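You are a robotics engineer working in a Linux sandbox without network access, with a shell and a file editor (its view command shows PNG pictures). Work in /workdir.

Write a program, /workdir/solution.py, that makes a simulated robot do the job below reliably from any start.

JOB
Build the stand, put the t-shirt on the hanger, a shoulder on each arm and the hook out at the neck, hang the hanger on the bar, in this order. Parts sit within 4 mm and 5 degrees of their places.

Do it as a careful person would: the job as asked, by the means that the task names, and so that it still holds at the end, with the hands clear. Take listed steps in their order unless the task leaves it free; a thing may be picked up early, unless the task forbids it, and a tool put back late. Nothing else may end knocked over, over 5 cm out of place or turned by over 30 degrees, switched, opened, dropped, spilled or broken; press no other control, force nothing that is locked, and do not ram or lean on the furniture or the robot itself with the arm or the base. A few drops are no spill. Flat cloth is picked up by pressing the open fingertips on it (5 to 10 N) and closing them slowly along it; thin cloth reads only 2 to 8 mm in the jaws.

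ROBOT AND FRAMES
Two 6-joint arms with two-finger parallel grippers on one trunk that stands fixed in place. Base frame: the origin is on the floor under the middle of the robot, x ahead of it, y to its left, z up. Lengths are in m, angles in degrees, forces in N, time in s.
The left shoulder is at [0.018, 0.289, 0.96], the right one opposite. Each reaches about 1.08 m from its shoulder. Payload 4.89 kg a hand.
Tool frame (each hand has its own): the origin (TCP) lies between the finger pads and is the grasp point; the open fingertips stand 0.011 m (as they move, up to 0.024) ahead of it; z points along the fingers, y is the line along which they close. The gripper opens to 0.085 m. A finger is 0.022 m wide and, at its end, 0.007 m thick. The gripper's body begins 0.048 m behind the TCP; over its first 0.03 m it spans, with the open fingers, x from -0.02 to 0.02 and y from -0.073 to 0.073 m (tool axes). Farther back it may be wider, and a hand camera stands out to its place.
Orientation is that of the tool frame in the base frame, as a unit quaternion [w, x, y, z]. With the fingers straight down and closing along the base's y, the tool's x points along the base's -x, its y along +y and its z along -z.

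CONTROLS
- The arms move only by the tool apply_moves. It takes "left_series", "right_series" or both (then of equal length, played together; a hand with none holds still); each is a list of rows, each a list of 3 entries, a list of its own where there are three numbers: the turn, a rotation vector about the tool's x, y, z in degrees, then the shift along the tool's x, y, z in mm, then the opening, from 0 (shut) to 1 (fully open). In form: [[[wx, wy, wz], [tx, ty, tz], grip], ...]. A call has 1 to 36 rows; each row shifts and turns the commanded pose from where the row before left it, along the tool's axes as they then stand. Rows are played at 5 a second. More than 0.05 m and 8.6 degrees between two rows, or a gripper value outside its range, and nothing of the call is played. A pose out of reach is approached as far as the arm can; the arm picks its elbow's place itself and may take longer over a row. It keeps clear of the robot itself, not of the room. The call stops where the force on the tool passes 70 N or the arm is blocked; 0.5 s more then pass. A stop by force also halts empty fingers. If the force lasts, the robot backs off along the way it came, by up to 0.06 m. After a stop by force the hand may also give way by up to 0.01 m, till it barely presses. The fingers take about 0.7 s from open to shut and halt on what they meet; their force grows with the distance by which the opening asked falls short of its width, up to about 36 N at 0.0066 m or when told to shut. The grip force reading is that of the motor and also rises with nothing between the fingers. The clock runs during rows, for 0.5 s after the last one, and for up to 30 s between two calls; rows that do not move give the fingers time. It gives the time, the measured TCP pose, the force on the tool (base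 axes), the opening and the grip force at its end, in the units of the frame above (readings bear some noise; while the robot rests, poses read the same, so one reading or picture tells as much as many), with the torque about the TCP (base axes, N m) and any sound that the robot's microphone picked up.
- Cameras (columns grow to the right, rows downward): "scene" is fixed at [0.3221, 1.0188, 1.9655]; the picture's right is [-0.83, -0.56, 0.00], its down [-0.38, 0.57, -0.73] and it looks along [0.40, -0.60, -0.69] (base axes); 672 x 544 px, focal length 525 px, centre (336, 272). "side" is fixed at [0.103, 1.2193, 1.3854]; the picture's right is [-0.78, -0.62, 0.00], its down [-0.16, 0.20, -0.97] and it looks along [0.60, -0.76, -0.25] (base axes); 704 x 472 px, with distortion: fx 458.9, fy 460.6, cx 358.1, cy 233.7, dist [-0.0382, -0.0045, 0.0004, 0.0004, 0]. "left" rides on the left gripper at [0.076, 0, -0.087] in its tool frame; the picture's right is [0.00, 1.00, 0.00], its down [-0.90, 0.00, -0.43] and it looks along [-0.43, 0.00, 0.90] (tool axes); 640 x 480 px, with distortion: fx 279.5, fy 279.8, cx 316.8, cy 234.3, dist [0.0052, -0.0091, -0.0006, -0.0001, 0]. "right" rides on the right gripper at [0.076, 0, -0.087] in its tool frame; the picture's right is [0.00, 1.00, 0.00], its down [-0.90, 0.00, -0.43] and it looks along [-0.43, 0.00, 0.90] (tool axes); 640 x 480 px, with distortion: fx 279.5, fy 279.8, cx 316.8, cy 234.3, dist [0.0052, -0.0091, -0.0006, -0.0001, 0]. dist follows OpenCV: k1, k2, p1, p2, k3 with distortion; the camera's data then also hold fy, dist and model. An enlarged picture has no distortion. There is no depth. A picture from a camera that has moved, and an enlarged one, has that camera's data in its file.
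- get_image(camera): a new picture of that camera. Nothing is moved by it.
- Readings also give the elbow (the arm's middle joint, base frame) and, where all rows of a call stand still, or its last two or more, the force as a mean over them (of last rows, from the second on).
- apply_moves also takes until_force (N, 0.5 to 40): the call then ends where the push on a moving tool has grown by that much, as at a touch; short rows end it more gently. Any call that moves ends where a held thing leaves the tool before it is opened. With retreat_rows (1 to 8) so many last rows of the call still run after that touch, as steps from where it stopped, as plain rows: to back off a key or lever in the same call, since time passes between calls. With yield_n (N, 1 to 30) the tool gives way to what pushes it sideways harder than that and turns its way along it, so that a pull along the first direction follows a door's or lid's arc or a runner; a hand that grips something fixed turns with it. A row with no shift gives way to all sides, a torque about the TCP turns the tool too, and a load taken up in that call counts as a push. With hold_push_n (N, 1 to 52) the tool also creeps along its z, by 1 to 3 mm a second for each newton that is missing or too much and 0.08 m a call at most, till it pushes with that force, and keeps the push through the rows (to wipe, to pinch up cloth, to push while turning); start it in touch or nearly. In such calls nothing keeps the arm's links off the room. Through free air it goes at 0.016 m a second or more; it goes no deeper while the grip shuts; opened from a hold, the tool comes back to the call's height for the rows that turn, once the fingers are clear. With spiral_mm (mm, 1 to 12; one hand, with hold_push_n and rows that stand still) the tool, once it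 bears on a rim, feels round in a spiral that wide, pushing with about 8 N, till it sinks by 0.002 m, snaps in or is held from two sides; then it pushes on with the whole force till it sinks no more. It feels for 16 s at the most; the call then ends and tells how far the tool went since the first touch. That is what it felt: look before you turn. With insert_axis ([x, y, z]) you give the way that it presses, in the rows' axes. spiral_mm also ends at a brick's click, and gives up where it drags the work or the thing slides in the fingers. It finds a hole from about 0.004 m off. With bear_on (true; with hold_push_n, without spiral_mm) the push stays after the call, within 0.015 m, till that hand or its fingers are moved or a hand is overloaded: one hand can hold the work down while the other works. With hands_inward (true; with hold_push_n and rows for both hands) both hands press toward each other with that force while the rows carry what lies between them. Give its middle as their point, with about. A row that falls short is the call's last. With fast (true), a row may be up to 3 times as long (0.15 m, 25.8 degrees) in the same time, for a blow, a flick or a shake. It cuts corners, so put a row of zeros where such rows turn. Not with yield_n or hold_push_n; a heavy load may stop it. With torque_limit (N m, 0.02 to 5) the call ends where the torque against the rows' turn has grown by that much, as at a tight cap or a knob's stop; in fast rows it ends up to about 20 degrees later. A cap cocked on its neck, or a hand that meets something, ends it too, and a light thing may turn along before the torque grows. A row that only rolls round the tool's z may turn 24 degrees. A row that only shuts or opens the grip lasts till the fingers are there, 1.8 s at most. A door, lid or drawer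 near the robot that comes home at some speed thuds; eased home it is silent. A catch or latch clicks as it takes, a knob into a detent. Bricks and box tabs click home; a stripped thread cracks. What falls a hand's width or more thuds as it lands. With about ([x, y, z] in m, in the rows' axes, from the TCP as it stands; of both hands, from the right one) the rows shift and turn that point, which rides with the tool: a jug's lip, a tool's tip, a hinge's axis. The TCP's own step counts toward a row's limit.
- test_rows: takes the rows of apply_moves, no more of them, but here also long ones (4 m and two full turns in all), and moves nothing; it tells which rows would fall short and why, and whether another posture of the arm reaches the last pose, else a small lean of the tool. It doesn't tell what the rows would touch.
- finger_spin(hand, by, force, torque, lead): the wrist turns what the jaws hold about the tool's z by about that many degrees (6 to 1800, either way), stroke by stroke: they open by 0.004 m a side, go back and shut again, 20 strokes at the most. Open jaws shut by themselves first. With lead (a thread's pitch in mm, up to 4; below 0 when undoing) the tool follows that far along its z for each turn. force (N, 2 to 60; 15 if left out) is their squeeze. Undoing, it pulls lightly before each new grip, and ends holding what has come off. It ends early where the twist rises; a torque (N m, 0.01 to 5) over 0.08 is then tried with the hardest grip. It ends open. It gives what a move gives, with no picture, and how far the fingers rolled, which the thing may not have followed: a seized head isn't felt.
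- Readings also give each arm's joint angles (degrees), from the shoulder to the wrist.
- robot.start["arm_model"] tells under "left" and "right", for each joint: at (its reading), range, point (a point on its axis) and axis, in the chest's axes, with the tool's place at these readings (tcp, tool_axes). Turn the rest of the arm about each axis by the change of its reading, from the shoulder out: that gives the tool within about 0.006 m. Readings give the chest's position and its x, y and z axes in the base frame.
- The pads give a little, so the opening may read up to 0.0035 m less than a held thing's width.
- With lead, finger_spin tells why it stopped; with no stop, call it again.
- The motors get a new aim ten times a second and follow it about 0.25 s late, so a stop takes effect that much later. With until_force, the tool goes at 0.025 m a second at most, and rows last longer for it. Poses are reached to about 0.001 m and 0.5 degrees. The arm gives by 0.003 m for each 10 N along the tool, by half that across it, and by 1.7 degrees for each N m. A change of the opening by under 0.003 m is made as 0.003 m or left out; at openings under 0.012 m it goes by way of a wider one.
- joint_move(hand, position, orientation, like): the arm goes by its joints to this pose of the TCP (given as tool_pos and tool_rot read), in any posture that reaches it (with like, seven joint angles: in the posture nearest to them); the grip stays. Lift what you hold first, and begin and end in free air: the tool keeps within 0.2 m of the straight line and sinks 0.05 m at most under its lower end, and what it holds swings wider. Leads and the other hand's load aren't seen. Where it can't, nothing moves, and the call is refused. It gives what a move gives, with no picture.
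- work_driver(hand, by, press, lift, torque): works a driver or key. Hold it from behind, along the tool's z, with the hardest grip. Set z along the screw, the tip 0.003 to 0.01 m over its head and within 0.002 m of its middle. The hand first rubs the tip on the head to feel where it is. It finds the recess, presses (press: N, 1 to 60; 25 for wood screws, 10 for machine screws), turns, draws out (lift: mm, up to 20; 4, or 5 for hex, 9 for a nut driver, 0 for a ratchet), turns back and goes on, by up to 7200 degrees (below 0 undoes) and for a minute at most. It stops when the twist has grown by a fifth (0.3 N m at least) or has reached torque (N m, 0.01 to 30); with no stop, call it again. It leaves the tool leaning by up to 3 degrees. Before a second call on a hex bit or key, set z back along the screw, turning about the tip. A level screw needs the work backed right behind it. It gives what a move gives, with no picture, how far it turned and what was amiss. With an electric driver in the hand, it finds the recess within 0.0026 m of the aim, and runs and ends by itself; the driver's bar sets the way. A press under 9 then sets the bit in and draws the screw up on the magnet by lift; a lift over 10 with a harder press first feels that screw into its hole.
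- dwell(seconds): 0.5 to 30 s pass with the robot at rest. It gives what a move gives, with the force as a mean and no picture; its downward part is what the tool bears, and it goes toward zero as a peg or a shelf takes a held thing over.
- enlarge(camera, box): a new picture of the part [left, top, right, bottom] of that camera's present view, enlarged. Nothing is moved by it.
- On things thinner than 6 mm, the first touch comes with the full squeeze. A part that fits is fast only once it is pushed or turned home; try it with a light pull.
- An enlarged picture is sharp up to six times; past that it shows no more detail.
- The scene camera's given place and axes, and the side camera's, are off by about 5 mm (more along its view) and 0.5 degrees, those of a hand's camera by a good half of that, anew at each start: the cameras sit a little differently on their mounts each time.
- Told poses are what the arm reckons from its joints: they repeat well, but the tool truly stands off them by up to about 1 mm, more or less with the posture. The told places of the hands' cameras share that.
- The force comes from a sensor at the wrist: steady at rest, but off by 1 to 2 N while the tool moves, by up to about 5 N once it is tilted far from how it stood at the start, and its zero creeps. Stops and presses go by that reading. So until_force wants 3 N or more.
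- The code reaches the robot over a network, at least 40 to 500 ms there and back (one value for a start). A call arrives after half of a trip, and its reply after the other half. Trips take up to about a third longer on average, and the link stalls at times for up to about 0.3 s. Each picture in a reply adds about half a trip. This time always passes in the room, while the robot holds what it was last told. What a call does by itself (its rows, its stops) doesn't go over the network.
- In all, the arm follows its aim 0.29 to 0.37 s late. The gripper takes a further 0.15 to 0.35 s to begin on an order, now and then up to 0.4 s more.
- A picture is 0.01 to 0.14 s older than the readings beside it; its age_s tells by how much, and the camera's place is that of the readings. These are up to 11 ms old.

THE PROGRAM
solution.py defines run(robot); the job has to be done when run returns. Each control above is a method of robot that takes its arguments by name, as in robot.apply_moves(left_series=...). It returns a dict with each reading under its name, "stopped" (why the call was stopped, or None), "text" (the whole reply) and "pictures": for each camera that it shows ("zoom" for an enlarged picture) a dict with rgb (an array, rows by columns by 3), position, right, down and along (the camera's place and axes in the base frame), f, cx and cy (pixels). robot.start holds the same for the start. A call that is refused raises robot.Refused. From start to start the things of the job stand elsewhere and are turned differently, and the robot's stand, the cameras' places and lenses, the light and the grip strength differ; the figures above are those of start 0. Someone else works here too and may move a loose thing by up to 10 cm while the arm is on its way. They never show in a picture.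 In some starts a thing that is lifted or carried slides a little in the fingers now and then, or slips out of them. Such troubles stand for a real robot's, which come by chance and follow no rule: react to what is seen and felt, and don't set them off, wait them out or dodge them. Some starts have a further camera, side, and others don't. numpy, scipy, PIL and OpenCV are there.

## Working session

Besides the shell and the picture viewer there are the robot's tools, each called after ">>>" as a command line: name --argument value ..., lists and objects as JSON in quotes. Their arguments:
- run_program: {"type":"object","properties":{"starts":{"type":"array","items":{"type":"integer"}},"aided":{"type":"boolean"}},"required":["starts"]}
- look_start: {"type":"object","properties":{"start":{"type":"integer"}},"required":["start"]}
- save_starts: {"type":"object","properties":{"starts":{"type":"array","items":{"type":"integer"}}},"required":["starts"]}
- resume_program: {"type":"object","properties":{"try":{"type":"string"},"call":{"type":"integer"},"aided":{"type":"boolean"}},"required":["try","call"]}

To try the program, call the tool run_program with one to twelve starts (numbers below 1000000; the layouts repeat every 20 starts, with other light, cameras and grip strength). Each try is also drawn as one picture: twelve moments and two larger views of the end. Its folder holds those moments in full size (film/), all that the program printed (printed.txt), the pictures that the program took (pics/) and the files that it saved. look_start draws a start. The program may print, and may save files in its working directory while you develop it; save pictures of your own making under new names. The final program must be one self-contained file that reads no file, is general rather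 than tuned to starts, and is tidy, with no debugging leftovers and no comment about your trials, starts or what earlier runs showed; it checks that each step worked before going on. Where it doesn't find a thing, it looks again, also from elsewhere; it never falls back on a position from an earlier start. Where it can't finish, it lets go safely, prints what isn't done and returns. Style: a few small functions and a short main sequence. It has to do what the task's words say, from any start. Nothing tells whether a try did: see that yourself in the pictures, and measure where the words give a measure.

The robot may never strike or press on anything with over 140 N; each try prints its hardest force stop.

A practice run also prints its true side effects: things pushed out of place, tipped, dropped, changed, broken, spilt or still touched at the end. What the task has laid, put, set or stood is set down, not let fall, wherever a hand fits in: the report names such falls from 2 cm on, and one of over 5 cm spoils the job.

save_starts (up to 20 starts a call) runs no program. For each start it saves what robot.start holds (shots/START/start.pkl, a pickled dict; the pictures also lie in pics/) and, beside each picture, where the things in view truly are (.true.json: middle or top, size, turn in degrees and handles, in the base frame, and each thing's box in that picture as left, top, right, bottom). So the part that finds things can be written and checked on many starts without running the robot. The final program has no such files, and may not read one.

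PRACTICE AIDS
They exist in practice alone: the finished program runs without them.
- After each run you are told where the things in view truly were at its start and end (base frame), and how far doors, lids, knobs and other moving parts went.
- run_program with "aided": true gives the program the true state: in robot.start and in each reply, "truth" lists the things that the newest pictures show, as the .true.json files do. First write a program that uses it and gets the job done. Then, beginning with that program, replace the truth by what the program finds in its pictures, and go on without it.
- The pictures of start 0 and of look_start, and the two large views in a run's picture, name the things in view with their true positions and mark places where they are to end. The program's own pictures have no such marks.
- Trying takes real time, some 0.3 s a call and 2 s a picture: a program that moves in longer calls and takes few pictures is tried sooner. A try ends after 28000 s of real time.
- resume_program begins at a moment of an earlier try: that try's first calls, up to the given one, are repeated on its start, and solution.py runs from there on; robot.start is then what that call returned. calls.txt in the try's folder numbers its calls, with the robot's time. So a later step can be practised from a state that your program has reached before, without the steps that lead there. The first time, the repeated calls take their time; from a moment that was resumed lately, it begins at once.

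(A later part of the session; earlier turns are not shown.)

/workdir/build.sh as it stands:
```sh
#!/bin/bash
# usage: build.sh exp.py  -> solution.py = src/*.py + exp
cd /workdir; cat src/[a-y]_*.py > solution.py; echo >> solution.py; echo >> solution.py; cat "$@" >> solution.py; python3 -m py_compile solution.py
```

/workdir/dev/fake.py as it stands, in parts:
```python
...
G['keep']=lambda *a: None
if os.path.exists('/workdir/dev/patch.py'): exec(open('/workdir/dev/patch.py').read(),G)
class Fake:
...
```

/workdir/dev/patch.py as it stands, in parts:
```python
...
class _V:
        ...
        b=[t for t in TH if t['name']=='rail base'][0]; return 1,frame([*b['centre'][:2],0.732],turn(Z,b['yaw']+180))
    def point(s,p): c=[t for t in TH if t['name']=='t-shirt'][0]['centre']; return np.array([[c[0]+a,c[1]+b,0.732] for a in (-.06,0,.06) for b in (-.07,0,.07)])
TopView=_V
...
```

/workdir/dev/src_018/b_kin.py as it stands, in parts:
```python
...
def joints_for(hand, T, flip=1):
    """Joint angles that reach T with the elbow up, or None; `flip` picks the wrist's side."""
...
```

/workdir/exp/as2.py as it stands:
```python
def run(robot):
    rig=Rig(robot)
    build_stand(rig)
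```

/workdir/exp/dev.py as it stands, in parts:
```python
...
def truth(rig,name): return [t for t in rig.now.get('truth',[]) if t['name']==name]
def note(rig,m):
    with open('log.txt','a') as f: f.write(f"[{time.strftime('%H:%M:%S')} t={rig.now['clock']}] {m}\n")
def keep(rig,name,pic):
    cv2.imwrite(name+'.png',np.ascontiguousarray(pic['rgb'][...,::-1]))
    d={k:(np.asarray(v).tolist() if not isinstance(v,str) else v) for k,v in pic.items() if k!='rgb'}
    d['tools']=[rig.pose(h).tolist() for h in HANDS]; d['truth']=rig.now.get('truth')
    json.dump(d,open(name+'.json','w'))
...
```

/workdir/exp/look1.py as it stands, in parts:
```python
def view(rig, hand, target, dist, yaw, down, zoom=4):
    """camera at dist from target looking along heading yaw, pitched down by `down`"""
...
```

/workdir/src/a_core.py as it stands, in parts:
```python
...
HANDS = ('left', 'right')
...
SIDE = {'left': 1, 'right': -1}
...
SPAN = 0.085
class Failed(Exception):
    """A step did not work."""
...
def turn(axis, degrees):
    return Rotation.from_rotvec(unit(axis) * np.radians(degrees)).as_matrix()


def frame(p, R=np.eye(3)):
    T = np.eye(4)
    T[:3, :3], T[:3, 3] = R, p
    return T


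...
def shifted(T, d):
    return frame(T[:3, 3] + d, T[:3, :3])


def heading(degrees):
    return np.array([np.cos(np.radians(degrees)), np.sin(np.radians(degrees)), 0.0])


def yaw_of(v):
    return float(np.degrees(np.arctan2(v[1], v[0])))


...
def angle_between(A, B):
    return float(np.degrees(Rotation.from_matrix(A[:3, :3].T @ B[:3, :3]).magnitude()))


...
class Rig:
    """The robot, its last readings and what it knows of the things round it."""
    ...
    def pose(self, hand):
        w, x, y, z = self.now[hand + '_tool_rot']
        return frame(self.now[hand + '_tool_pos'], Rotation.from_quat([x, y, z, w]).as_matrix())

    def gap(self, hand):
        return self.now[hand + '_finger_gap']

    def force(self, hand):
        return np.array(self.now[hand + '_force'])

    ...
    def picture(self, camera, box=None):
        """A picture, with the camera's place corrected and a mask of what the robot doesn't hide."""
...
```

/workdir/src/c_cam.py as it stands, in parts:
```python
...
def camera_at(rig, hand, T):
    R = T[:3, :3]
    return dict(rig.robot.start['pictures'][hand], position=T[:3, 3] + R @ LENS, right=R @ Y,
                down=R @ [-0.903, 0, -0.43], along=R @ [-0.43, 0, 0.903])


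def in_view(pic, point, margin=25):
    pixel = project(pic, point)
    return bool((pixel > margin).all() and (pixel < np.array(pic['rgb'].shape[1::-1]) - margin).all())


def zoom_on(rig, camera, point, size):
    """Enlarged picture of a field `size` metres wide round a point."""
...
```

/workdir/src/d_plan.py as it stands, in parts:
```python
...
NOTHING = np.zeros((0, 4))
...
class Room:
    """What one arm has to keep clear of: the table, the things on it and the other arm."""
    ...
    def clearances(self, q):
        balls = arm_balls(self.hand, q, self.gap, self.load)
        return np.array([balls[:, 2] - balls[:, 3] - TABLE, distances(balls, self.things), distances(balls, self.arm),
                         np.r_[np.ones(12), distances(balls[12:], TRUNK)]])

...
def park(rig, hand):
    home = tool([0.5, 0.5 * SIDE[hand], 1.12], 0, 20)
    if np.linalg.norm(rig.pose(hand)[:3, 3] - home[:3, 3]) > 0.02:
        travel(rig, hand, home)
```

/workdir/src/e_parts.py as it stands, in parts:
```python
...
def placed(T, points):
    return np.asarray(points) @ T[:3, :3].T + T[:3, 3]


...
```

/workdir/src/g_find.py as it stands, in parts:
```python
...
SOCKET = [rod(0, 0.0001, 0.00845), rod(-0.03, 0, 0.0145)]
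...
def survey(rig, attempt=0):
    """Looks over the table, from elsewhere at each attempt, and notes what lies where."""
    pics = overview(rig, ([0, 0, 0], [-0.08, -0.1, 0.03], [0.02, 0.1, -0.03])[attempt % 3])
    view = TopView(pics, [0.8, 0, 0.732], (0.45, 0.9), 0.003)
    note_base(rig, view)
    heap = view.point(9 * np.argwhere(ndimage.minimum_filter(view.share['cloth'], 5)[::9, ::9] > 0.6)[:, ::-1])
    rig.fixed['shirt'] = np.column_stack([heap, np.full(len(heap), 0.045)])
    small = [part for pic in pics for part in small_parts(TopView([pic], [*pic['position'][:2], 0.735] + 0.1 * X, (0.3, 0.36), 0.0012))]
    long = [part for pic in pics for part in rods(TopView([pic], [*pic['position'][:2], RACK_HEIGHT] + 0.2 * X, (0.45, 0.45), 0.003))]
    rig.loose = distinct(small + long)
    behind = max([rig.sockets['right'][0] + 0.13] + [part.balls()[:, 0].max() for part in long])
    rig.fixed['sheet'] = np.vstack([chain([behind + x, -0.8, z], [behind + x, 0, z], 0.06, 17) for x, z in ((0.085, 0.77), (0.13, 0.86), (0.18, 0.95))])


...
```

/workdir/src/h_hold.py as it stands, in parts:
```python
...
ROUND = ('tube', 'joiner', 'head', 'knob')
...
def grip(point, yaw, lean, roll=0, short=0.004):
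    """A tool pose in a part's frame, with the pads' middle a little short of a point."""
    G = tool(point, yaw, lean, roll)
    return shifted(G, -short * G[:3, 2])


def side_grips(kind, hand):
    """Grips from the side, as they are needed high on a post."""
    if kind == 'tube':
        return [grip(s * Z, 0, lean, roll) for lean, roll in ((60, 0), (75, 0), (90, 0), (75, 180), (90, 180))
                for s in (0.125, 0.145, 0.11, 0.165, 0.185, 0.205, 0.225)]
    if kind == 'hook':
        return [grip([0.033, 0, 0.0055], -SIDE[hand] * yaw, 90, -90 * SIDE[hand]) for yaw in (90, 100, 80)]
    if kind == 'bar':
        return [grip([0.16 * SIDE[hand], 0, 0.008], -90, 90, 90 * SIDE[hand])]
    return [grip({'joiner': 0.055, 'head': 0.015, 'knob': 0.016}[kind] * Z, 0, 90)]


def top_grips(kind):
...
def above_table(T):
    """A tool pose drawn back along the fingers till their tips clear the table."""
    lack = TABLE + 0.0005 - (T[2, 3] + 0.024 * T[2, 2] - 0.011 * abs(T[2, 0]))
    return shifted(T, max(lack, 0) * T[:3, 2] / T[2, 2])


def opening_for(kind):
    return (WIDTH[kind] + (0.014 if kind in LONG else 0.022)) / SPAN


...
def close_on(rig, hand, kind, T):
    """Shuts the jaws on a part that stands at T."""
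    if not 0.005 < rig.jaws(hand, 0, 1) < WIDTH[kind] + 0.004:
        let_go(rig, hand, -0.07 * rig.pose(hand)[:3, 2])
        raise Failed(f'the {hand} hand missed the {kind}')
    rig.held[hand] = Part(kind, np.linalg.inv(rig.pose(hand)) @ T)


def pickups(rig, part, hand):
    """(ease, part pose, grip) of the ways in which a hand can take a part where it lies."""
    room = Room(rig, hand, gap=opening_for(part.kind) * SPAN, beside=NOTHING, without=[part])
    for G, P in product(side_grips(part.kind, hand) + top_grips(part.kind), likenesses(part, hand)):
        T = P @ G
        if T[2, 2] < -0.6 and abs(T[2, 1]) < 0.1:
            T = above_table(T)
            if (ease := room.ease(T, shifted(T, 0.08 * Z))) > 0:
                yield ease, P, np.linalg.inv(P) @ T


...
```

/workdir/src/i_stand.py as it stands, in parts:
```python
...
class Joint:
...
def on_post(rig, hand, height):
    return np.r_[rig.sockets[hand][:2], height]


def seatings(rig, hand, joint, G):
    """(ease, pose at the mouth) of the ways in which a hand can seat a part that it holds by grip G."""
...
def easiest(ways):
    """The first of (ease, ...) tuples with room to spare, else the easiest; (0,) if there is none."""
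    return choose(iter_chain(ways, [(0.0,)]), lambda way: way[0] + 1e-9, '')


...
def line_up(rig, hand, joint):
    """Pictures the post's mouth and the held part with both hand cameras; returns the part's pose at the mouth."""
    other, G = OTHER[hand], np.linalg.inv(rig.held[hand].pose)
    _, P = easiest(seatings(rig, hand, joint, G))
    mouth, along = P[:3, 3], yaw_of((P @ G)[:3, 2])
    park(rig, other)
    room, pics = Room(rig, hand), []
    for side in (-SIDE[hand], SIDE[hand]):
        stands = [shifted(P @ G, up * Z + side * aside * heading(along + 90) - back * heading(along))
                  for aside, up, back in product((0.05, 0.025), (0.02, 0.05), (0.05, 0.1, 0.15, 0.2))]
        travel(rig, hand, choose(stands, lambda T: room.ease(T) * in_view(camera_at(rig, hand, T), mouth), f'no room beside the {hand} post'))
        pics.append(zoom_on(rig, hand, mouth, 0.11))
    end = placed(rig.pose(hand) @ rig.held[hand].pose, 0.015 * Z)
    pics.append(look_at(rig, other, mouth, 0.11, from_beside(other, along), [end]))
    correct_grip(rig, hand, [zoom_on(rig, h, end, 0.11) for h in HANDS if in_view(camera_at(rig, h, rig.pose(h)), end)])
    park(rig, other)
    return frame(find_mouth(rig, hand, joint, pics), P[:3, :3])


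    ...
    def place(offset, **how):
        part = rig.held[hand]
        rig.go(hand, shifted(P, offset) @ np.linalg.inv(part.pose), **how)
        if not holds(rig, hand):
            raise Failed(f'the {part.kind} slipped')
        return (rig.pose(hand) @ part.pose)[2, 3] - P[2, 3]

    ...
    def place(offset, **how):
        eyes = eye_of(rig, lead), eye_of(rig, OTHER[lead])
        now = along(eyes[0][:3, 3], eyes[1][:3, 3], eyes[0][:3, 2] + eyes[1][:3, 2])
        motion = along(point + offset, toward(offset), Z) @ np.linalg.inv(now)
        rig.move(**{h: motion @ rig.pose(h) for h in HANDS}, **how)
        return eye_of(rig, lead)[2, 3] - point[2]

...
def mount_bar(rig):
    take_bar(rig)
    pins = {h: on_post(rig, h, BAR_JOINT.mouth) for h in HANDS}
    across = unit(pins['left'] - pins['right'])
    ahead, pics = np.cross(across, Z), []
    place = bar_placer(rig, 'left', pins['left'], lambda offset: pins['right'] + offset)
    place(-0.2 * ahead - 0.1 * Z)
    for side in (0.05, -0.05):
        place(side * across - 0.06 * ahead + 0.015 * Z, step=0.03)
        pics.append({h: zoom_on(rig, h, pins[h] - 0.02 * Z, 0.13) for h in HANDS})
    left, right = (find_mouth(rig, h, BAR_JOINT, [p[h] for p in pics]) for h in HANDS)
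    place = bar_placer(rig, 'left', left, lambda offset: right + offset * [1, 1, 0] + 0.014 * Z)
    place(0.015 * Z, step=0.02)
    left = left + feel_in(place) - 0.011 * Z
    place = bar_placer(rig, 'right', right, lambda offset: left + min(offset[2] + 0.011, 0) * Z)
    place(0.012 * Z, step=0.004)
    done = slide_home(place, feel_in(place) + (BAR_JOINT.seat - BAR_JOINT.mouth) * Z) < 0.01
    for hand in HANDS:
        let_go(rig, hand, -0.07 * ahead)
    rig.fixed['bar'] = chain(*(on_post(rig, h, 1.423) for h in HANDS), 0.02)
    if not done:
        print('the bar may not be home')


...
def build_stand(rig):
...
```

```bash
cd /workdir && python3 - <<'E'
p='src/i_stand.py'; s=open(p).read()
s=s.replace("""        stands = [shifted(P @ G, up * Z + side * aside * heading(along + 90) - back * heading(along))
                  for aside, up, back in product((0.05, 0.025), (0.02, 0.05), (0.05, 0.1, 0.15, 0.2))]
""","""        stands = (frame((P @ G)[:3, 3] + up * Z + side * aside * heading(along + 90) - back * heading(along),
                        turn(heading(along + 90), nod) @ (P @ G)[:3, :3])
                  for aside, nod, up, back in product((0.05, 0.025), (0, 15, 30), (0.02, 0.06, 0.1), (0.05, 0.1, 0.15)))
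""")
open(p,'w').write(s)
p='src/g_find.py'; s=open(p).read()
s=s.replace("minimum_filter(view.share['cloth'], 5)","minimum_filter(view.share['cloth'], 21)").replace("np.full(len(heap), 0.045)","np.full(len(heap), 0.04)")
open(p,'w').write(s)
p='src/h_hold.py'; s=open(p).read()
s=s.replace("""    return [grip({'joiner': 0.055, 'head': 0.015, 'knob': 0.016}[kind] * Z, 0, 90)]""","""    return [grip({'joiner': 0.055, 'head': 0.015, 'knob': 0.016}[kind] * Z, 0, lean) for lean in (90, 105, 75)]""")
open(p,'w').write(s)
p='dev/patch.py'; s=open(p).read()
s=s.replace("for a in (-.06,0,.06) for b in (-.07,0,.07)","for a in (-.05,0,.05) for b in (-.06,0,.06)")
open(p,'w').write(s)
E
./build.sh exp/dev.py exp/as2.py && (python3 dev/fake.py 4 5 6 8 9 > /tmp/a.txt 2>&1 & python3 dev/fake.py 11 12 13 18 > /tmp/b.txt 2>&1; wait; cat /tmp/a.txt /tmp/b.txt | uniq| cut -c1-420)
```

```text
4 tuR127/60 tuL187/60 no room beside the left post; trying again
no room beside the left post; trying again

run:1288 > build_stand:1258 > persist:1249 > persist:1245 > mount:1163 > line_up:1113 > choose:85 Failed('no room beside the left post')
5 ok 777.2 calls 286 cpu 6 tuR112/60 tuL167/60 tuR112/60 joL60/40 joR60/40 tuR127/60 tuL187/60 tuR127/60 hoR27/20 hoL5/90 hoL27/20 hoR6/90 heR49/15 heL15/90 heL49/15 heR15/90 baR12/0 baL8/90 baR8/90 knL16/90 knR16/90 
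6 tuR127/60 tuL187/60 no room beside the left post; trying again
no room beside the left post; trying again

run:1288 > build_stand:1258 > persist:1249 > persist:1245 > mount:1163 > line_up:1113 > choose:85 Failed('no room beside the left post')
8 ok 769.5 calls 285 cpu 5 tuR127/60 tuL187/60 tuR127/60 joL60/40 joR60/40 tuR127/60 tuL187/60 tuR127/60 hoR27/20 hoL5/90 hoL25/0 hoR5/90 heR49/15 heL15/90 heL49/15 heR15/90 baR12/0 baL8/90 baR8/90 knL16/90 knR16/90 
9 tuR127/60 tuL187/60 tuR127/60 joL60/40 joR60/40 tuR127/60 tuL187/60 tuR127/60 hoR27/20 hoL5/90 no hook is to be had; trying again
no hook is to be had; trying again

run:1288 > build_stand:1258 > persist:1249 > persist:1245 > mount:1162 > bring:1065 > fetch:1059 Failed('no hook is to be had')
11 ok 742.0 calls 276 cpu 5 tuL187/60 tuR127/60 joL60/40 joR60/40 tuR127/60 tuL187/60 tuR127/60 hoR27/20 hoL6/90 hoL27/20 hoR5/90 heR49/15 heL15/90 heL49/15 heR15/90 baR12/0 baL8/90 baR8/90 knL20/75 knR16/90 
12 ok 764.0 calls 284 cpu 5 tuR127/60 tuL187/60 tuR127/60 joL60/40 joR60/40 tuR127/60 tuL187/60 tuR127/60 hoR27/20 hoL6/90 hoL27/20 hoR6/90 heR49/15 heL15/90 heL49/15 heR15/90 baR12/0 baL8/90 baR8/90 knL16/90 knR16/90 
13 ok 760.2 calls 284 cpu 6 tuR126/75 tuL187/60 tuR205/90 joL60/40 joR60/40 tuR126/75 tuL187/60 tuR126/75 hoR27/20 hoL5/90 hoL27/20 hoR5/90 heR49/15 heL15/90 heL49/15 heR15/90 baR12/0 baL8/90 baR8/90 knL16/90 knR16/90 
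18 ok 749.1 calls 283 cpu 5 tuR127/60 tuL187/60 tuR127/60 joL60/40 joR60/40 tuR127/60 tuL187/60 tuR127/60 hoR27/20 hoL5/90 hoL27/20 hoR6/90 heR49/15 heL15/90 heL49/15 heR15/90 baR12/0 baL8/90 baR8/90 knL16/90 knR16/90 
```

```bash
cd /workdir && cp dev/patch.py /tmp/patch0.py && cat >> dev/patch.py <<'E'
_lu=line_up
def line_up(rig,hand,joint):
    try: return _lu(rig,hand,joint)
    except Failed:
        G=np.linalg.inv(rig.held[hand].pose); e,P=easiest(seatings(rig,hand,joint,G)); room=Room(rig,hand); along=yaw_of((P@G)[:3,2]); import sys
        for side in (1,-1):
          for nod,back in ((0,0.1),(15,0.1),(30,0.05)):
            T=frame((P@G)[:3,3]+0.06*Z+side*0.05*heading(along+90)-back*heading(along),turn(heading(along+90),nod)@(P@G)[:3,:3]); q=joints_for(hand,T)
            print(e,along,q,room.clearances(q).min(1),in_view(camera_at(rig,hand,T),P[:3,3]),file=sys.stderr)
        raise KeyError
_f=fetch
def fetch(rig,joint,server):
    try: return _f(rig,joint,server)
    except Failed:
        import sys
        for p in rig.loose:
            if p.kind==joint.kind:
                for h in HANDS:
                    room=Room(rig,h,gap=opening_for(p.kind)*SPAN,beside=NOTHING,without=[p])
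                    for G in top_grips(p.kind):
                        q=joints_for(h,above_table(p.pose@G)); print(h,q,None if q is None else room.clearances(q).min(1),file=sys.stderr)
        raise KeyError
E
python3 dev/fake.py 4 9 2>&1 | cut -c1-200; cp /tmp/patch0.py dev/patch.py
```

```text
left [  -2.038   42.678   90.197  116.105   83.363 -159.017] [ 0.008 -0.014  1.     0.369]
left [ -2.038  42.678  90.197 116.105  83.363  20.983] [ 0.008 -0.014  1.     0.369]
left [   1.216   37.706  105.2    144.716   90.852 -154.798] [ 0.006 -0.011  1.     0.317]
left [  1.216  37.706 105.2   144.716  90.852  25.202] [ 0.006 -0.011  1.     0.317]
left [  -3.894   49.817   76.577   95.017   79.209 -162.933] [ 0.009 -0.02   1.     0.405]
right None None
right None None
right [  41.003   78.169   21.192  101.273   90.585 -163.007] [ 0.006 -0.011  1.     0.295]
right [ 41.003  78.169  21.192 101.273  90.585  16.993] [ 0.006 -0.011  1.     0.295]
right None None
4 tuR127/60 tuL187/60 
run:1288 > build_stand:1258 > persist:1245 > mount:1163 > line_up:49 > clearances:385 > arm_balls:351 > links:197 TypeError("'NoneType' object is not subscriptable")
9 tuR127/60 tuL187/60 tuR127/60 joL60/40 joR60/40 tuR127/60 tuL187/60 tuR127/60 hoR27/20 hoL5/90 
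run:1288 > build_stand:1258 > persist:1245 > mount:1162 > bring:1065 > fetch:62 KeyError()
```

```bash
cd /workdir && sed -i "s/beside=NOTHING, without=\[part\])/beside=NOTHING, without=[part, 'shirt'])/" src/h_hold.py && ./build.sh exp/dev.py exp/as2.py && cat >> dev/patch.py <<'E'
_lu=line_up
def line_up(rig,hand,joint):
    try: return _lu(rig,hand,joint)
    except Failed:
        G=np.linalg.inv(rig.held[hand].pose); e,P=easiest(seatings(rig,hand,joint,G)); room=Room(rig,hand); along=yaw_of((P@G)[:3,2]); import sys
        print(joint.mouth,rig.sockets,e,P@G,file=sys.stderr)
        for side in (1,-1):
          for nod,back in ((0,0.1),(15,0.1),(30,0.05)):
            T=frame((P@G)[:3,3]+0.06*Z+side*0.05*heading(along+90)-back*heading(along),turn(heading(along+90),nod)@(P@G)[:3,:3]); q=joints_for(hand,T)
            if q is not None: print(e,along,q,room.clearances(q).min(1),in_view(camera_at(rig,hand,T),P[:3,3]),file=sys.stderr)
        raise KeyError
E
python3 dev/fake.py 4 9 2>&1 | cut -c1-200; cp /tmp/patch0.py dev/patch.py
```

```text
0.782 {'left': array([0.9  , 0.253, 0.782]), 'right': array([ 0.906, -0.147,  0.782])} 1.0 [[ 0.054  0.994 -0.094  0.9  ]
 [ 0.497 -0.109 -0.861  0.256]
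 [-0.866  0.    -0.5    0.969]
 [ 0.     0.     0.     1.   ]]
1.0 -96.25273338648627 [ -19.499   56.653   30.934   50.624   38.738 -133.973] [0.114 0.103 0.464 0.526] False
1.0 -96.25273338648627 [ -17.059   51.258   37.142   66.81    49.505 -121.358] [0.119 0.126 0.462 0.513] True
1.0 -96.25273338648627 [ -10.374   46.26    43.588   80.467   61.374 -109.025] [0.137 0.139 0.459 0.488] True
4 tuR127/60 tuL187/60 
run:1288 > build_stand:1258 > persist:1245 > mount:1163 > line_up:51 KeyError()
9 ok 754.4 calls 284 cpu 5 tuR127/60 tuL187/60 tuR127/60 joL60/40 joR60/40 tuR127/60 tuL187/60 tuR127/60 hoR27/20 hoL5/90 hoL27/20 hoR5/90 heR49/15 heL15/90 heL49/15 heR15/90 baR12/0 baL8/90 baR8/90 k
```

```bash
cd /workdir && python3 - <<'E'
p='src/h_hold.py'; s=open(p).read()
s=s.replace("""        raise Failed(f'the {hand} hand missed the {kind}')
""","""        raise Failed(f'the {hand} hand missed the {kind}')
    if kind in ROUND:
        T = T @ frame(0 * Z, turn(Z, yaw_of(rig.pose(hand)[:3, 2] @ T[:3, :3])))
""")
open(p,'w').write(s)
E
cat > exp/as2.py <<'E'
NAMES={'joiner':'tube joiner','hook':'side hook','head':'post head','knob':'end knob','tube':'steel tube','bar':'top bar','eye':'top bar'}
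MID={'joiner':[0,0,.038],'hook':[.025,0,.0115],'head':[0,0,.036],'knob':[0,0,.016],'tube':[0,0,.1675],'bar':[0,0,.008],'eye':[.2,0,.008]}
import pickle
COUNT=[0]
def nearest(rig,kind,T):
    c=placed(T,MID[kind]); ts=truth(rig,NAMES[kind])
    if not ts: return 'unseen'
    t=min(ts,key=lambda t:np.linalg.norm(c-t['centre'])); return f"{np.round((c-t['centre'])*1000).astype(int).tolist()} yaw {t['yaw']} tilt {t['tilt']}"
RIG=[]
_ef=edge_fit
def edge_fit(pics,T,solids,shifts,turns=()):
    s,R=_ef(pics,T,solids,shifts,turns); rig=RIG[0]; COUNT[0]+=1
    if solids is not SOCKET or len(pics)>1:
        pickle.dump(dict(pics=[{**{k:v for k,v in p.items() if k not in('rgb','clear')},'png':cv2.imencode('.png',p['rgb'])[1]} for p in pics],T=T,solids=solids,shifts=shifts,turns=turns,R=R,score=s,truth=rig.now.get('truth'),
            tools=[rig.pose(h) for h in HANDS],held={h:p and (p.kind,p.pose) for h,p in rig.held.items()}),open(f'fit{COUNT[0]:03d}.pkl','wb'))
        note(rig,f'fit{COUNT[0]} n{len(pics)} {s:.2f} d {np.round((R-T)[:3,3]*1000,1)} {angle_between(R,T):.1f}deg')
    return s,R
_cg=correct_grip
def correct_grip(rig,hand,pics):
    p=rig.held[hand]; a=nearest(rig,p.kind,rig.pose(hand)@p.pose); _cg(rig,hand,pics); q=rig.held[hand]
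    note(rig,f'grip {p.kind} before {a} after {nearest(rig,p.kind,rig.pose(hand)@q.pose)}')
    if np.linalg.norm(p.pose[:3,3]-q.pose[:3,3])>0.007 and 'truth' in rig.now:
        c=[min([np.linalg.norm(placed(rig.pose(hand)@x.pose,MID[x.kind])-t['centre']) for t in truth(rig,NAMES[p.kind])]+[1]) for x in (p,q)]
        if c[0]<c[1]: rig.held[hand]=p; note(rig,'OVERRIDE grip')
def true_top(rig,hand,z):
    pts=[t['centre'] for t in rig.now['truth'] if t['name'] in('steel tube','tube joiner','post head') and np.linalg.norm(np.array(t['centre'][:2])-rig.sockets[hand][:2])<0.04 and 0.85<t['centre'][2]<z and t['tilt']<8]
    if not pts: return on_post(rig,hand,z)
    c=np.array(max(pts,key=lambda p:p[2])); f=on_post(rig,hand,0.755 if z<1.2 else 0.9); return f+(c-f)*(z-f[2])/(c[2]-f[2])
_fm=find_mouth
def find_mouth(rig,hand,joint,pics):
    try: m=_fm(rig,hand,joint,pics)
    except Failed:
        if 'truth' not in rig.now: raise
        m=np.zeros(3)
    if 'truth' not in rig.now: return m
    rig.picture('scene'); t=true_top(rig,hand,joint.mouth); note(rig,f'mouth {hand} {joint.kind} vs truth {np.round((m-t)*1000,1)}')
    if np.linalg.norm(m-t)>0.007: note(rig,'OVERRIDE mouth'); return t
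    return m
_pk=pick
def pick(rig,hand,part,P,G):
    note(rig,f'pick {hand} {part.kind} {part.score:.2f} err {nearest(rig,part.kind,part.pose)} myyaw {yaw_of(part.pose[:3,2 if part.kind=="knob" else 0]):.0f}'); _pk(rig,hand,part,P,G); note(rig,f'gap {rig.gap(hand)}')
_fi=feel_in
def feel_in(place,depth=0.01):
    rig=RIG[0]; hs=[]
    def pl(o,**how):
        h=place(o,**how)
        if 'options' in how: hs.append(round(h*1000,1))
        return h
    try: return _fi(pl,depth)
    finally: note(rig,f'pecks {hs}')
_sh=slide_home
def slide_home(place,way):
    r=_sh(place,way); rig=RIG[0]; note(rig,f"home {r*1000:.1f} F {rig.force('left')} {rig.force('right')}"); return r
def press_home(rig,hand,place,way):
    place(0.003*Z,step=0.005); f0=rig.force(hand); out=[]
    for k in range(0,26):
        h=place(-0.001*k*Z,step=0.001,rest=2); f=rig.force(hand)-f0; heard=[l for l in rig.now['text'].split('\n') if 'heard' in l]
        out.append(f"{h*1000:.1f}:{f[2]:.0f}/{np.linalg.norm(f[:2]):.0f}{heard or ''}")
        if f[2]>42 or heard: break
    note(rig,'press '+' '.join(out)); keep(rig,f'knob{hand}',zoom_on(rig,hand,on_post(rig,hand,1.44),0.1)); return bool(heard)
_mo=mount
def mount(rig,hand,joint):
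    _mo(rig,hand,joint); rig.picture('scene'); note(rig,f'== {hand} {joint.kind} '+nearest(rig,joint.kind,frame(on_post(rig,hand,joint.seat),turn(Z,90*SIDE[hand]))))
_ca=calibrate
def calibrate(rig,hand):
    _ca(rig,hand); b=truth(rig,'rail base'); note(rig,f"cal {rig.mounts[hand][:3]*1000} {b and (rig.sockets[hand]-b[0]['centre']+SIDE[hand]*0.2*heading(b[0]['yaw']))[:2]*1000}")
def print(*a): note(RIG[0],'!! '+' '.join(map(str,a)))
def run(robot):
    rig=Rig(robot); RIG.append(rig)
    call=rig.call
    def logged(name,**a):
        r=call(name,**a)
        if r.get('stopped') and 'until_force' not in a or 'heard' in r.get('text','') : note(rig,f"   stop {r.get('stopped')} {[l for l in r['text'].splitlines() if 'heard' in l]}")
        return r
    rig.call=logged
    try: build_stand(rig)
    except Failed as e: print('GAVE UP',e)
    for h in HANDS: park(rig,h)
    rig.picture('scene'); note(rig,'end '+' '.join(f"{t['name'].split()[-1]}{t['centre']}{t['tilt']}" for t in rig.now.get('truth',[]) if t['centre'][2]>1.3))
E
cat > exp/as0.py <<'E'
def run(robot):
    build_stand(Rig(robot))
E
./build.sh exp/dev.py exp/as0.py && (python3 dev/fake.py 0 2 4 6 8 10 12 14 16 18 > /tmp/a.txt 2>&1 & python3 dev/fake.py 1 3 5 7 9 11 13 15 17 19 > /tmp/b.txt 2>&1; wait; cat /tmp/a.txt /tmp/b.txt | uniq| sed 's/ joL60.40 joR60.40//; s/ heR49.15 heL15.90 heL49.15 heR15.90 baR12.0 baL8.90 baR8.90//' | cut -c1-220); ./build.sh exp/dev.py exp/as2.py
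```

```text
6 left t=653.9 bad [ 18.396  56.393   7.635 154.028 113.396 -90.143]
0 ok 762.6 calls 278 cpu 5 tuL167/60 tuR127/60 tuR127/60 tuL187/60 tuR127/60 hoR27/20 hoL5/90 hoL27/20 hoR6/90 knL16/90 knR16/90 
2 ok 773.7 calls 287 cpu 6 tuR127/60 tuL187/60 tuR127/60 tuR127/60 tuL187/60 tuR127/60 hoR27/20 hoL6/90 hoL27/20 hoR6/90 knL16/90 knR16/90 
4 ok 785.2 calls 296 cpu 5 tuR127/60 tuL187/60 tuR127/60 tuR127/60 tuL187/60 tuR127/60 hoL27/20 RELAY hoR27/20 hoL6/90 hoL27/20 hoR5/90 knL16/90 knR20/75 
6 ok 761.9 calls 285 cpu 5 tuR127/60 tuL187/60 tuR127/60 tuR127/60 tuL187/60 tuR127/60 hoR25/0 hoL6/90 hoL27/20 hoR5/90 knL16/90 knR16/90 
8 ok 766.7 calls 285 cpu 5 tuR127/60 tuL187/60 tuR127/60 tuR127/60 tuL187/60 tuR127/60 hoR27/20 hoL5/90 hoL25/0 hoR6/90 knL16/90 knR16/90 
10 ok 762.8 calls 284 cpu 5 tuR127/60 tuL187/60 tuR127/60 tuR127/60 tuL187/60 tuR127/60 hoR27/20 hoL6/90 hoL27/20 hoR6/90 knL16/90 knR16/90 
12 ok 752.0 calls 284 cpu 5 tuR127/60 tuL187/60 tuR127/60 tuR127/60 tuL187/60 tuR127/60 hoR27/20 hoL6/90 hoL27/20 hoR5/90 knL16/90 knR16/90 
14 ok 757.6 calls 278 cpu 5 tuL207/60 tuR112/60 tuR127/60 tuL187/60 tuR127/60 hoR25/0 hoL6/90 hoL27/20 hoR6/90 knL16/90 knR16/90 
16 ok 733.4 calls 276 cpu 5 tuL207/60 tuR127/60 tuR127/60 tuL187/60 tuR127/60 hoR25/0 hoL5/90 hoL27/20 hoR6/90 knL16/90 knR16/90 
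18 ok 743.5 calls 283 cpu 5 tuR127/60 tuL187/60 tuR127/60 tuR127/60 tuL187/60 tuR127/60 hoR27/20 hoL5/90 hoL27/20 hoR5/90 knL16/90 knR16/90 
1 ok 771.5 calls 287 cpu 6 tuR127/60 tuL187/60 tuR127/60 tuR127/60 tuL187/60 tuR127/60 hoR27/20 hoL6/90 hoL25/0 hoR6/90 knL16/90 knR16/90 
3 ok 747.1 calls 279 cpu 5 tuL207/60 tuR127/60 tuR127/60 tuL187/60 tuR127/60 hoR27/20 hoL5/90 hoL27/20 hoR6/90 knL16/90 knR16/90 
5 ok 765.9 calls 285 cpu 6 tuR112/60 tuL167/60 tuR112/60 tuR127/60 tuL187/60 tuR127/60 hoR27/20 hoL5/90 hoL27/20 hoR6/90 knL16/90 knR16/90 
7 ok 784.2 calls 286 cpu 5 tuR127/60 tuL187/60 tuR127/60 tuR127/60 tuL187/60 tuR127/60 hoR25/0 hoL5/90 hoL27/20 hoR5/90 knL16/90 knR16/90 
9 ok 752.2 calls 284 cpu 5 tuR127/60 tuL187/60 tuR127/60 tuR127/60 tuL187/60 tuR127/60 hoR27/20 hoL5/90 hoL27/20 hoR5/90 knL16/90 knR16/90 
11 ok 739.0 calls 276 cpu 5 tuL187/60 tuR127/60 tuR127/60 tuL187/60 tuR127/60 hoR27/20 hoL5/90 hoL27/20 hoR6/90 knL20/75 knR16/90 
13 ok 756.4 calls 284 cpu 7 tuR126/75 tuL187/60 tuR205/90 tuR126/75 tuL187/60 tuR126/75 hoR27/20 hoL5/90 hoL27/20 hoR5/90 knL16/90 knR16/90 
15 ok 749.8 calls 284 cpu 5 tuR127/60 tuL187/60 tuR127/60 tuR127/60 tuL187/60 tuR127/60 hoR27/20 hoL6/90 hoL27/20 hoR5/90 knL16/90 knR16/90 
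17 ok 758.3 calls 285 cpu 5 tuR127/60 tuL187/60 tuR127/60 tuR127/60 tuL187/60 tuR127/60 hoR27/20 hoL6/90 hoL27/20 hoR6/90 knL16/90 knR16/90 
19 ok 772.2 calls 284 cpu 8 tuR111/75 tuL167/60 tuR146/75r tuR126/75 tuL187/60 tuR126/75 hoR25/0 hoL5/90 hoL27/20 hoR6/90 knL16/90 knR20/75 
```

```bash
cd /workdir && sed -i 's/for side in (0.05, -0.05):/for side in (0.04, -0.04):/; s/- 0.06 \* ahead + 0.015/- 0.07 * ahead + 0.015/' src/i_stand.py && ./build.sh exp/dev.py exp/as2.py
```

```text
(no output)
```

>>> run_program --starts '[21,24,46,73,99,131]' --aided true

```text
start 21: the program ran to its end; ended at 206 s after 87 calls; force stops 0; side effects: cr tube1 is still touched; picture: runs/019_start21/film.png
truly, at the start (base frame, m): rail base middle [0.846, -0.191, 0.751], turned -90.0 degrees; steel tube middle [0.82, -0.505, 0.746], turned -100.0 degrees; steel tube middle [0.805, -0.588, 0.746], turned -100.0 degrees; tube joiner middle [0.551, -0.188, 0.758], turned -159.0 degrees; side hook middle [0.736, 0.078, 0.731], turned 166.0 degrees; post head middle [0.603, -0.012, 0.756], turned -25.0 degrees; steel tube middle [0.812, -0.547, 0.746], turned -100.0 degrees; steel tube middle [0.797, -0.629, 0.746], turned -100.0 degrees; tube joiner middle [0.631, -0.283, 0.758], turned 46.0 degrees; side hook middle [0.606, -0.069, 0.731], turned -164.0 degrees; post head middle [0.571, -0.258, 0.756], turned 177.0 degrees; top bar middle [0.79, -0.671, 0.746], turned -10.0 degrees; end knob middle [0.754, 0.193, 0.732], turned -142.0 degrees; end knob middle [0.625, -0.143, 0.732], turned 176.0 degrees; t-shirt middle [0.629, 0.29, 0.755], its own corners (two of the hem, then the upper outer ends) [[0.596, 0.273, 0.734], [0.562, 0.302, 0.721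], [0.607, 0.245, 0.721], [0.542, 0.357, 0.721]], the middle of its top edge [0.671, 0.305, 0.722], 15% lying open; hanger middle [0.984, 0.307, 0.742], turned -97.0 degrees
truly, at the end (base frame, m): rail base middle [0.846, -0.191, 0.751], turned -90.0 degrees; steel tube middle [0.53, -0.499, 1.147], turned -97.0 degrees; steel tube middle [0.805, -0.588, 0.746], turned -100.0 degrees; tube joiner middle [0.551, -0.188, 0.758], turned -159.0 degrees; side hook middle [0.736, 0.078, 0.731], turned 166.0 degrees; post head middle [0.603, -0.012, 0.756], turned -25.0 degrees; steel tube middle [0.812, -0.546, 0.746], turned -100.0 degrees; steel tube middle [0.797, -0.629, 0.746], turned -100.0 degrees; tube joiner middle [0.631, -0.283, 0.758], turned 46.0 degrees; side hook middle [0.606, -0.069, 0.731], turned -164.0 degrees; post head middle [0.571, -0.258, 0.756], turned 177.0 degrees; top bar middle [0.789, -0.67, 0.746], turned -10.0 degrees; end knob middle [0.754, 0.193, 0.732], turned -142.0 degrees; end knob middle [0.625, -0.143, 0.732], turned 176.0 degrees; t-shirt middle [0.629, 0.29, 0.755], its own corners (two of the hem, then the upper outer ends) [[0.596, 0.273, 0.734], [0.562, 0.302, 0.721], [0.607, 0.245, 0.721], [0.542, 0.357, 0.721]], the middle of its top edge [0.671, 0.305, 0.722], 15% lying open; hanger middle [0.984, 0.307, 0.742], turned -97.0 degrees

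start 24: the program ran to its end; ended at 220 s after 89 calls; force stops 0; side effects: cr tube1 is still touched; picture: runs/019_start24/film.png
truly, at the start (base frame, m): rail base middle [0.903, 0.053, 0.751], turned -89.0 degrees; steel tube middle [0.798, -0.306, 0.746], turned -73.0 degrees; steel tube middle [0.823, -0.387, 0.746], turned -73.0 degrees; tube joiner middle [0.692, 0.142, 0.758], turned -144.0 degrees; side hook middle [0.766, 0.363, 0.731], turned -19.0 degrees; post head middle [0.738, 0.077, 0.756], turned 136.0 degrees; steel tube middle [0.811, -0.346, 0.746], turned -73.0 degrees; steel tube middle [0.835, -0.427, 0.746], turned -73.0 degrees; tube joiner middle [0.628, -0.214, 0.758], turned 175.0 degrees; side hook middle [0.702, 0.224, 0.731], turned -145.0 degrees; post head middle [0.597, 0.065, 0.756], turned -86.0 degrees; top bar middle [0.847, -0.467, 0.746], turned 17.0 degrees; end knob middle [0.613, 0.303, 0.732], turned -159.0 degrees; end knob middle [0.607, 0.23, 0.732], turned 34.0 degrees; t-shirt middle [0.679, 0.49, 0.755], its own corners (two of the hem, then the upper outer ends) [[0.646, 0.473, 0.734], [0.612, 0.502, 0.721], [0.657, 0.445, 0.721], [0.592, 0.557, 0.721]], the middle of its top edge [0.721, 0.505, 0.722], 15% lying open; hanger middle [1.018, 0.514, 0.742], turned -68.0 degrees
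truly, at the end (base frame, m): rail base middle [0.903, 0.053, 0.751], turned -89.0 degrees; steel tube middle [0.533, -0.5, 1.142], turned -98.0 degrees; steel tube middle [0.823, -0.386, 0.746], turned -73.0 degrees; tube joiner middle [0.692, 0.142, 0.758], turned -144.0 degrees; side hook middle [0.766, 0.363, 0.731], turned -19.0 degrees; post head middle [0.738, 0.077, 0.756], turned 136.0 degrees; steel tube middle [0.81, -0.346, 0.746], turned -73.0 degrees; steel tube middle [0.835, -0.427, 0.746], turned -73.0 degrees; tube joiner middle [0.628, -0.214, 0.758], turned 175.0 degrees; side hook middle [0.702, 0.224, 0.731], turned -145.0 degrees; post head middle [0.597, 0.065, 0.756], turned -86.0 degrees; top bar middle [0.847, -0.467, 0.746], turned 17.0 degrees; end knob middle [0.613, 0.303, 0.732], turned -159.0 degrees; end knob middle [0.607, 0.23, 0.732], turned 34.0 degrees; t-shirt middle [0.679, 0.49, 0.755], its own corners (two of the hem, then the upper outer ends) [[0.646, 0.473, 0.734], [0.612, 0.502, 0.721], [0.657, 0.445, 0.721], [0.592, 0.557, 0.721]], the middle of its top edge [0.721, 0.505, 0.722], 15% lying open; hanger middle [1.018, 0.514, 0.742], turned -68.0 degrees

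start 46: the program ran to its end; ended at 851 s after 423 calls; force stops 0; side effects: none; picture: runs/019_start46/film.png
truly, at the start (base frame, m): rail base middle [0.947, -0.068, 0.751], turned -85.0 degrees; steel tube middle [0.824, -0.35, 0.746], turned -92.0 degrees; steel tube middle [0.82, -0.433, 0.746], turned -92.0 degrees; tube joiner middle [0.763, -0.196, 0.758], turned 134.0 degrees; side hook middle [0.676, 0.257, 0.731], turned -161.0 degrees; post head middle [0.666, -0.204, 0.756], turned 33.0 degrees; steel tube middle [0.822, -0.391, 0.746], turned -92.0 degrees; steel tube middle [0.819, -0.475, 0.746], turned -92.0 degrees; tube joiner middle [0.695, -0.109, 0.758], turned 95.0 degrees; side hook middle [0.73, 0.014, 0.731], turned -164.0 degrees; post head middle [0.61, 0.024, 0.756], turned 55.0 degrees; top bar middle [0.817, -0.517, 0.746], turned -2.0 degrees; end knob middle [0.83, 0.294, 0.732], turned 112.0 degrees; end knob middle [0.679, 0.164, 0.732], turned -95.0 degrees; t-shirt middle [0.729, 0.39, 0.755], its own corners (two of the hem, then the upper outer ends) [[0.696, 0.373, 0.734], [0.662, 0.402, 0.721], [0.707, 0.345, 0.721], [0.642, 0.457, 0.721]], the middle of its top edge [0.771, 0.405, 0.722], 15% lying open; hanger middle [1.007, 0.406, 0.742], turned -90.0 degrees
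truly, at the end (base frame, m): rail base middle [0.947, -0.068, 0.751], turned -85.0 degrees; steel tube middle [0.929, 0.131, 0.899], turned -31.0 degrees; steel tube middle [0.82, -0.434, 0.746], turned -92.0 degrees; tube joiner middle [0.763, -0.196, 0.758], turned 134.0 degrees; side hook middle [0.676, 0.257, 0.731], turned -161.0 degrees; post head middle [0.666, -0.204, 0.756], turned 33.0 degrees; steel tube middle [0.966, -0.267, 0.899], turned -90.0 degrees; steel tube middle [0.819, -0.476, 0.746], turned -92.0 degrees; tube joiner middle [0.93, 0.131, 1.07], turned 117.0 degrees; side hook middle [0.73, 0.014, 0.731], turned -164.0 degrees; post head middle [0.61, 0.024, 0.756], turned 55.0 degrees; top bar middle [0.817, -0.518, 0.746], turned -2.0 degrees; end knob middle [0.83, 0.294, 0.732], turned 112.0 degrees; end knob middle [0.679, 0.164, 0.732], turned -95.0 degrees; t-shirt middle [0.729, 0.39, 0.755], its own corners (two of the hem, then the upper outer ends) [[0.696, 0.373, 0.734], [0.662, 0.402, 0.721], [0.707, 0.345, 0.721], [0.642, 0.457, 0.721]], the middle of its top edge [0.771, 0.405, 0.722], 15% lying open; hanger middle [1.007, 0.406, 0.742], turned -90.0 degrees

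start 73: the program ran to its end; ended at 960 s after 456 calls; force stops 0; side effects: none; picture: runs/019_start73/film.png
truly, at the start (base frame, m): rail base middle [0.927, -0.067, 0.751], turned -91.0 degrees; steel tube middle [0.936, -0.385, 0.746], turned -106.0 degrees; steel tube middle [0.913, -0.466, 0.746], turned -106.0 degrees; tube joiner middle [0.685, -0.362, 0.758], turned -106.0 degrees; side hook middle [0.693, 0.154, 0.731], turned 17.0 degrees; post head middle [0.763, 0.026, 0.756], turned 8.0 degrees; steel tube middle [0.925, -0.425, 0.746], turned -106.0 degrees; steel tube middle [0.902, -0.506, 0.746], turned -106.0 degrees; tube joiner middle [0.672, -0.178, 0.758], turned -143.0 degrees; side hook middle [0.675, -0.056, 0.731], turned -11.0 degrees; post head middle [0.659, -0.288, 0.756], turned 102.0 degrees; top bar middle [0.89, -0.546, 0.746], turned -16.0 degrees; end knob middle [0.594, -0.068, 0.732], turned 83.0 degrees; end knob middle [0.696, -0.113, 0.732], turned 77.0 degrees; t-shirt middle [0.729, 0.39, 0.755], its own corners (two of the hem, then the upper outer ends) [[0.696, 0.373, 0.734], [0.662, 0.402, 0.721], [0.707, 0.345, 0.721], [0.642, 0.457, 0.721]], the middle of its top edge [0.771, 0.405, 0.722], 15% lying open; hanger middle [0.999, 0.378, 0.742], turned -78.0 degrees
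truly, at the end (base frame, m): rail base middle [0.927, -0.067, 0.751], turned -91.0 degrees; steel tube middle [0.93, 0.133, 0.899], turned -49.0 degrees; steel tube middle [0.914, -0.463, 0.746], turned -106.0 degrees; tube joiner middle [0.685, -0.362, 0.758], turned -106.0 degrees; side hook middle [0.693, 0.154, 0.731], turned 17.0 degrees; post head middle [0.763, 0.026, 0.756], turned 8.0 degrees; steel tube middle [0.924, -0.267, 0.899], turned -53.0 degrees; steel tube middle [0.902, -0.504, 0.746], turned -106.0 degrees; tube joiner middle [0.672, -0.178, 0.758], turned -143.0 degrees; side hook middle [0.675, -0.056, 0.731], turned -11.0 degrees; post head middle [0.659, -0.288, 0.756], turned 102.0 degrees; top bar middle [0.891, -0.544, 0.746], turned -16.0 degrees; end knob middle [0.594, -0.068, 0.732], turned 83.0 degrees; end knob middle [0.696, -0.113, 0.732], turned 77.0 degrees; t-shirt middle [0.729, 0.39, 0.755], its own corners (two of the hem, then the upper outer ends) [[0.696, 0.373, 0.734], [0.662, 0.402, 0.721], [0.707, 0.345, 0.721], [0.642, 0.457, 0.721]], the middle of its top edge [0.771, 0.405, 0.722], 15% lying open; hanger middle [0.999, 0.378, 0.742], turned -78.0 degrees

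start 99: the program ran to its end; ended at 1181 s after 500 calls; force stops 0; side effects: none; picture: runs/019_start99/film.png
truly, at the start (base frame, m): rail base middle [0.939, -0.061, 0.751], turned -91.0 degrees; steel tube middle [0.951, -0.386, 0.746], turned -107.0 degrees; steel tube middle [0.926, -0.466, 0.746], turned -107.0 degrees; tube joiner middle [0.661, -0.293, 0.758], turned -12.0 degrees; side hook middle [0.733, 0.158, 0.731], turned -161.0 degrees; post head middle [0.722, -0.18, 0.756], turned -165.0 degrees; steel tube middle [0.939, -0.426, 0.746], turned -107.0 degrees; steel tube middle [0.914, -0.506, 0.746], turned -107.0 degrees; tube joiner middle [0.736, -0.322, 0.758], turned -112.0 degrees; side hook middle [0.725, 0.093, 0.731], turned -163.0 degrees; post head middle [0.744, -0.087, 0.756], turned -109.0 degrees; top bar middle [0.901, -0.546, 0.746], turned -17.0 degrees; end knob middle [0.614, 0.078, 0.732], turned 86.0 degrees; end knob middle [0.741, -0.034, 0.732], turned 30.0 degrees; t-shirt middle [0.729, 0.39, 0.755], its own corners (two of the hem, then the upper outer ends) [[0.696, 0.373, 0.734], [0.662, 0.402, 0.721], [0.707, 0.345, 0.721], [0.642, 0.457, 0.721]], the middle of its top edge [0.771, 0.405, 0.722], 15% lying open; hanger middle [0.985, 0.389, 0.742], turned -86.0 degrees
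truly, at the end (base frame, m): rail base middle [0.939, -0.061, 0.751], turned -91.0 degrees; steel tube middle [0.945, 0.139, 0.9], turned -48.0 degrees; steel tube middle [0.959, 0.141, 1.24], turned -65.0 degrees; tube joiner middle [0.948, 0.139, 1.07], turned 8.0 degrees; side hook middle [0.954, 0.165, 1.117], turned 82.0 degrees; post head middle [0.97, 0.142, 1.409], turned -165.0 degrees; steel tube middle [0.937, -0.26, 0.9], turned 145.0 degrees; steel tube middle [0.953, -0.259, 1.24], turned -102.0 degrees; tube joiner middle [0.941, -0.26, 1.07], turned -113.0 degrees; side hook middle [0.94, -0.285, 1.118], turned -98.0 degrees; post head middle [0.966, -0.258, 1.408], turned -156.0 degrees; top bar middle [0.97, -0.058, 1.423], turned 89.0 degrees; end knob middle [0.973, 0.141, 1.448], turned 162.0 degrees; end knob middle [0.773, -0.187, 0.732], turned 142.0 degrees; t-shirt middle [0.729, 0.39, 0.755], its own corners (two of the hem, then the upper outer ends) [[0.696, 0.373, 0.734], [0.662, 0.402, 0.721], [0.707, 0.345, 0.721], [0.642, 0.457, 0.721]], the middle of its top edge [0.771, 0.405, 0.722], 15% lying open; hanger middle [0.985, 0.389, 0.742], turned -86.0 degrees

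start 131: the program ran to its end; ended at 945 s after 451 calls; force stops 0; side effects: none; picture: runs/019_start131/film.png
truly, at the start (base frame, m): rail base middle [0.901, -0.022, 0.751], turned -84.0 degrees; steel tube middle [0.722, -0.319, 0.746], turned -95.0 degrees; steel tube middle [0.714, -0.403, 0.746], turned -95.0 degrees; tube joiner middle [0.579, -0.046, 0.758], turned 108.0 degrees; side hook middle [0.661, 0.289, 0.731], turned -171.0 degrees; post head middle [0.693, 0.211, 0.756], turned 38.0 degrees; steel tube middle [0.718, -0.361, 0.746], turned -95.0 degrees; steel tube middle [0.71, -0.445, 0.746], turned -95.0 degrees; tube joiner middle [0.602, -0.229, 0.758], turned 92.0 degrees; side hook middle [0.688, 0.061, 0.731], turned 152.0 degrees; post head middle [0.602, 0.065, 0.756], turned 39.0 degrees; top bar middle [0.706, -0.486, 0.746], turned -5.0 degrees; end knob middle [0.708, -0.043, 0.732], turned -41.0 degrees; end knob middle [0.599, -0.147, 0.732], turned -152.0 degrees; t-shirt middle [0.679, 0.44, 0.755], its own corners (two of the hem, then the upper outer ends) [[0.646, 0.423, 0.734], [0.612, 0.452, 0.721], [0.657, 0.395, 0.721], [0.592, 0.507, 0.721]], the middle of its top edge [0.721, 0.455, 0.722], 15% lying open; hanger middle [0.92, 0.479, 0.742], turned -98.0 degrees
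truly, at the end (base frame, m): rail base middle [0.901, -0.022, 0.751], turned -84.0 degrees; steel tube middle [0.879, 0.177, 0.899], turned 82.0 degrees; steel tube middle [0.714, -0.403, 0.746], turned -95.0 degrees; tube joiner middle [0.579, -0.046, 0.758], turned 108.0 degrees; side hook middle [0.661, 0.289, 0.731], turned -171.0 degrees; post head middle [0.693, 0.211, 0.756], turned 38.0 degrees; steel tube middle [0.923, -0.221, 0.899], turned -87.0 degrees; steel tube middle [0.71, -0.445, 0.746], turned -95.0 degrees; tube joiner middle [0.602, -0.229, 0.758], turned 92.0 degrees; side hook middle [0.688, 0.061, 0.731], turned 152.0 degrees; post head middle [0.602, 0.065, 0.756], turned 39.0 degrees; top bar middle [0.707, -0.487, 0.746], turned -5.0 degrees; end knob middle [0.708, -0.043, 0.732], turned -41.0 degrees; end knob middle [0.599, -0.147, 0.732], turned -152.0 degrees; t-shirt middle [0.679, 0.44, 0.755], its own corners (two of the hem, then the upper outer ends) [[0.646, 0.423, 0.734], [0.612, 0.452, 0.721], [0.657, 0.395, 0.721], [0.592, 0.507, 0.721]], the middle of its top edge [0.721, 0.455, 0.722], 15% lying open; hanger middle [0.92, 0.479, 0.742], turned -98.0 degrees
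```

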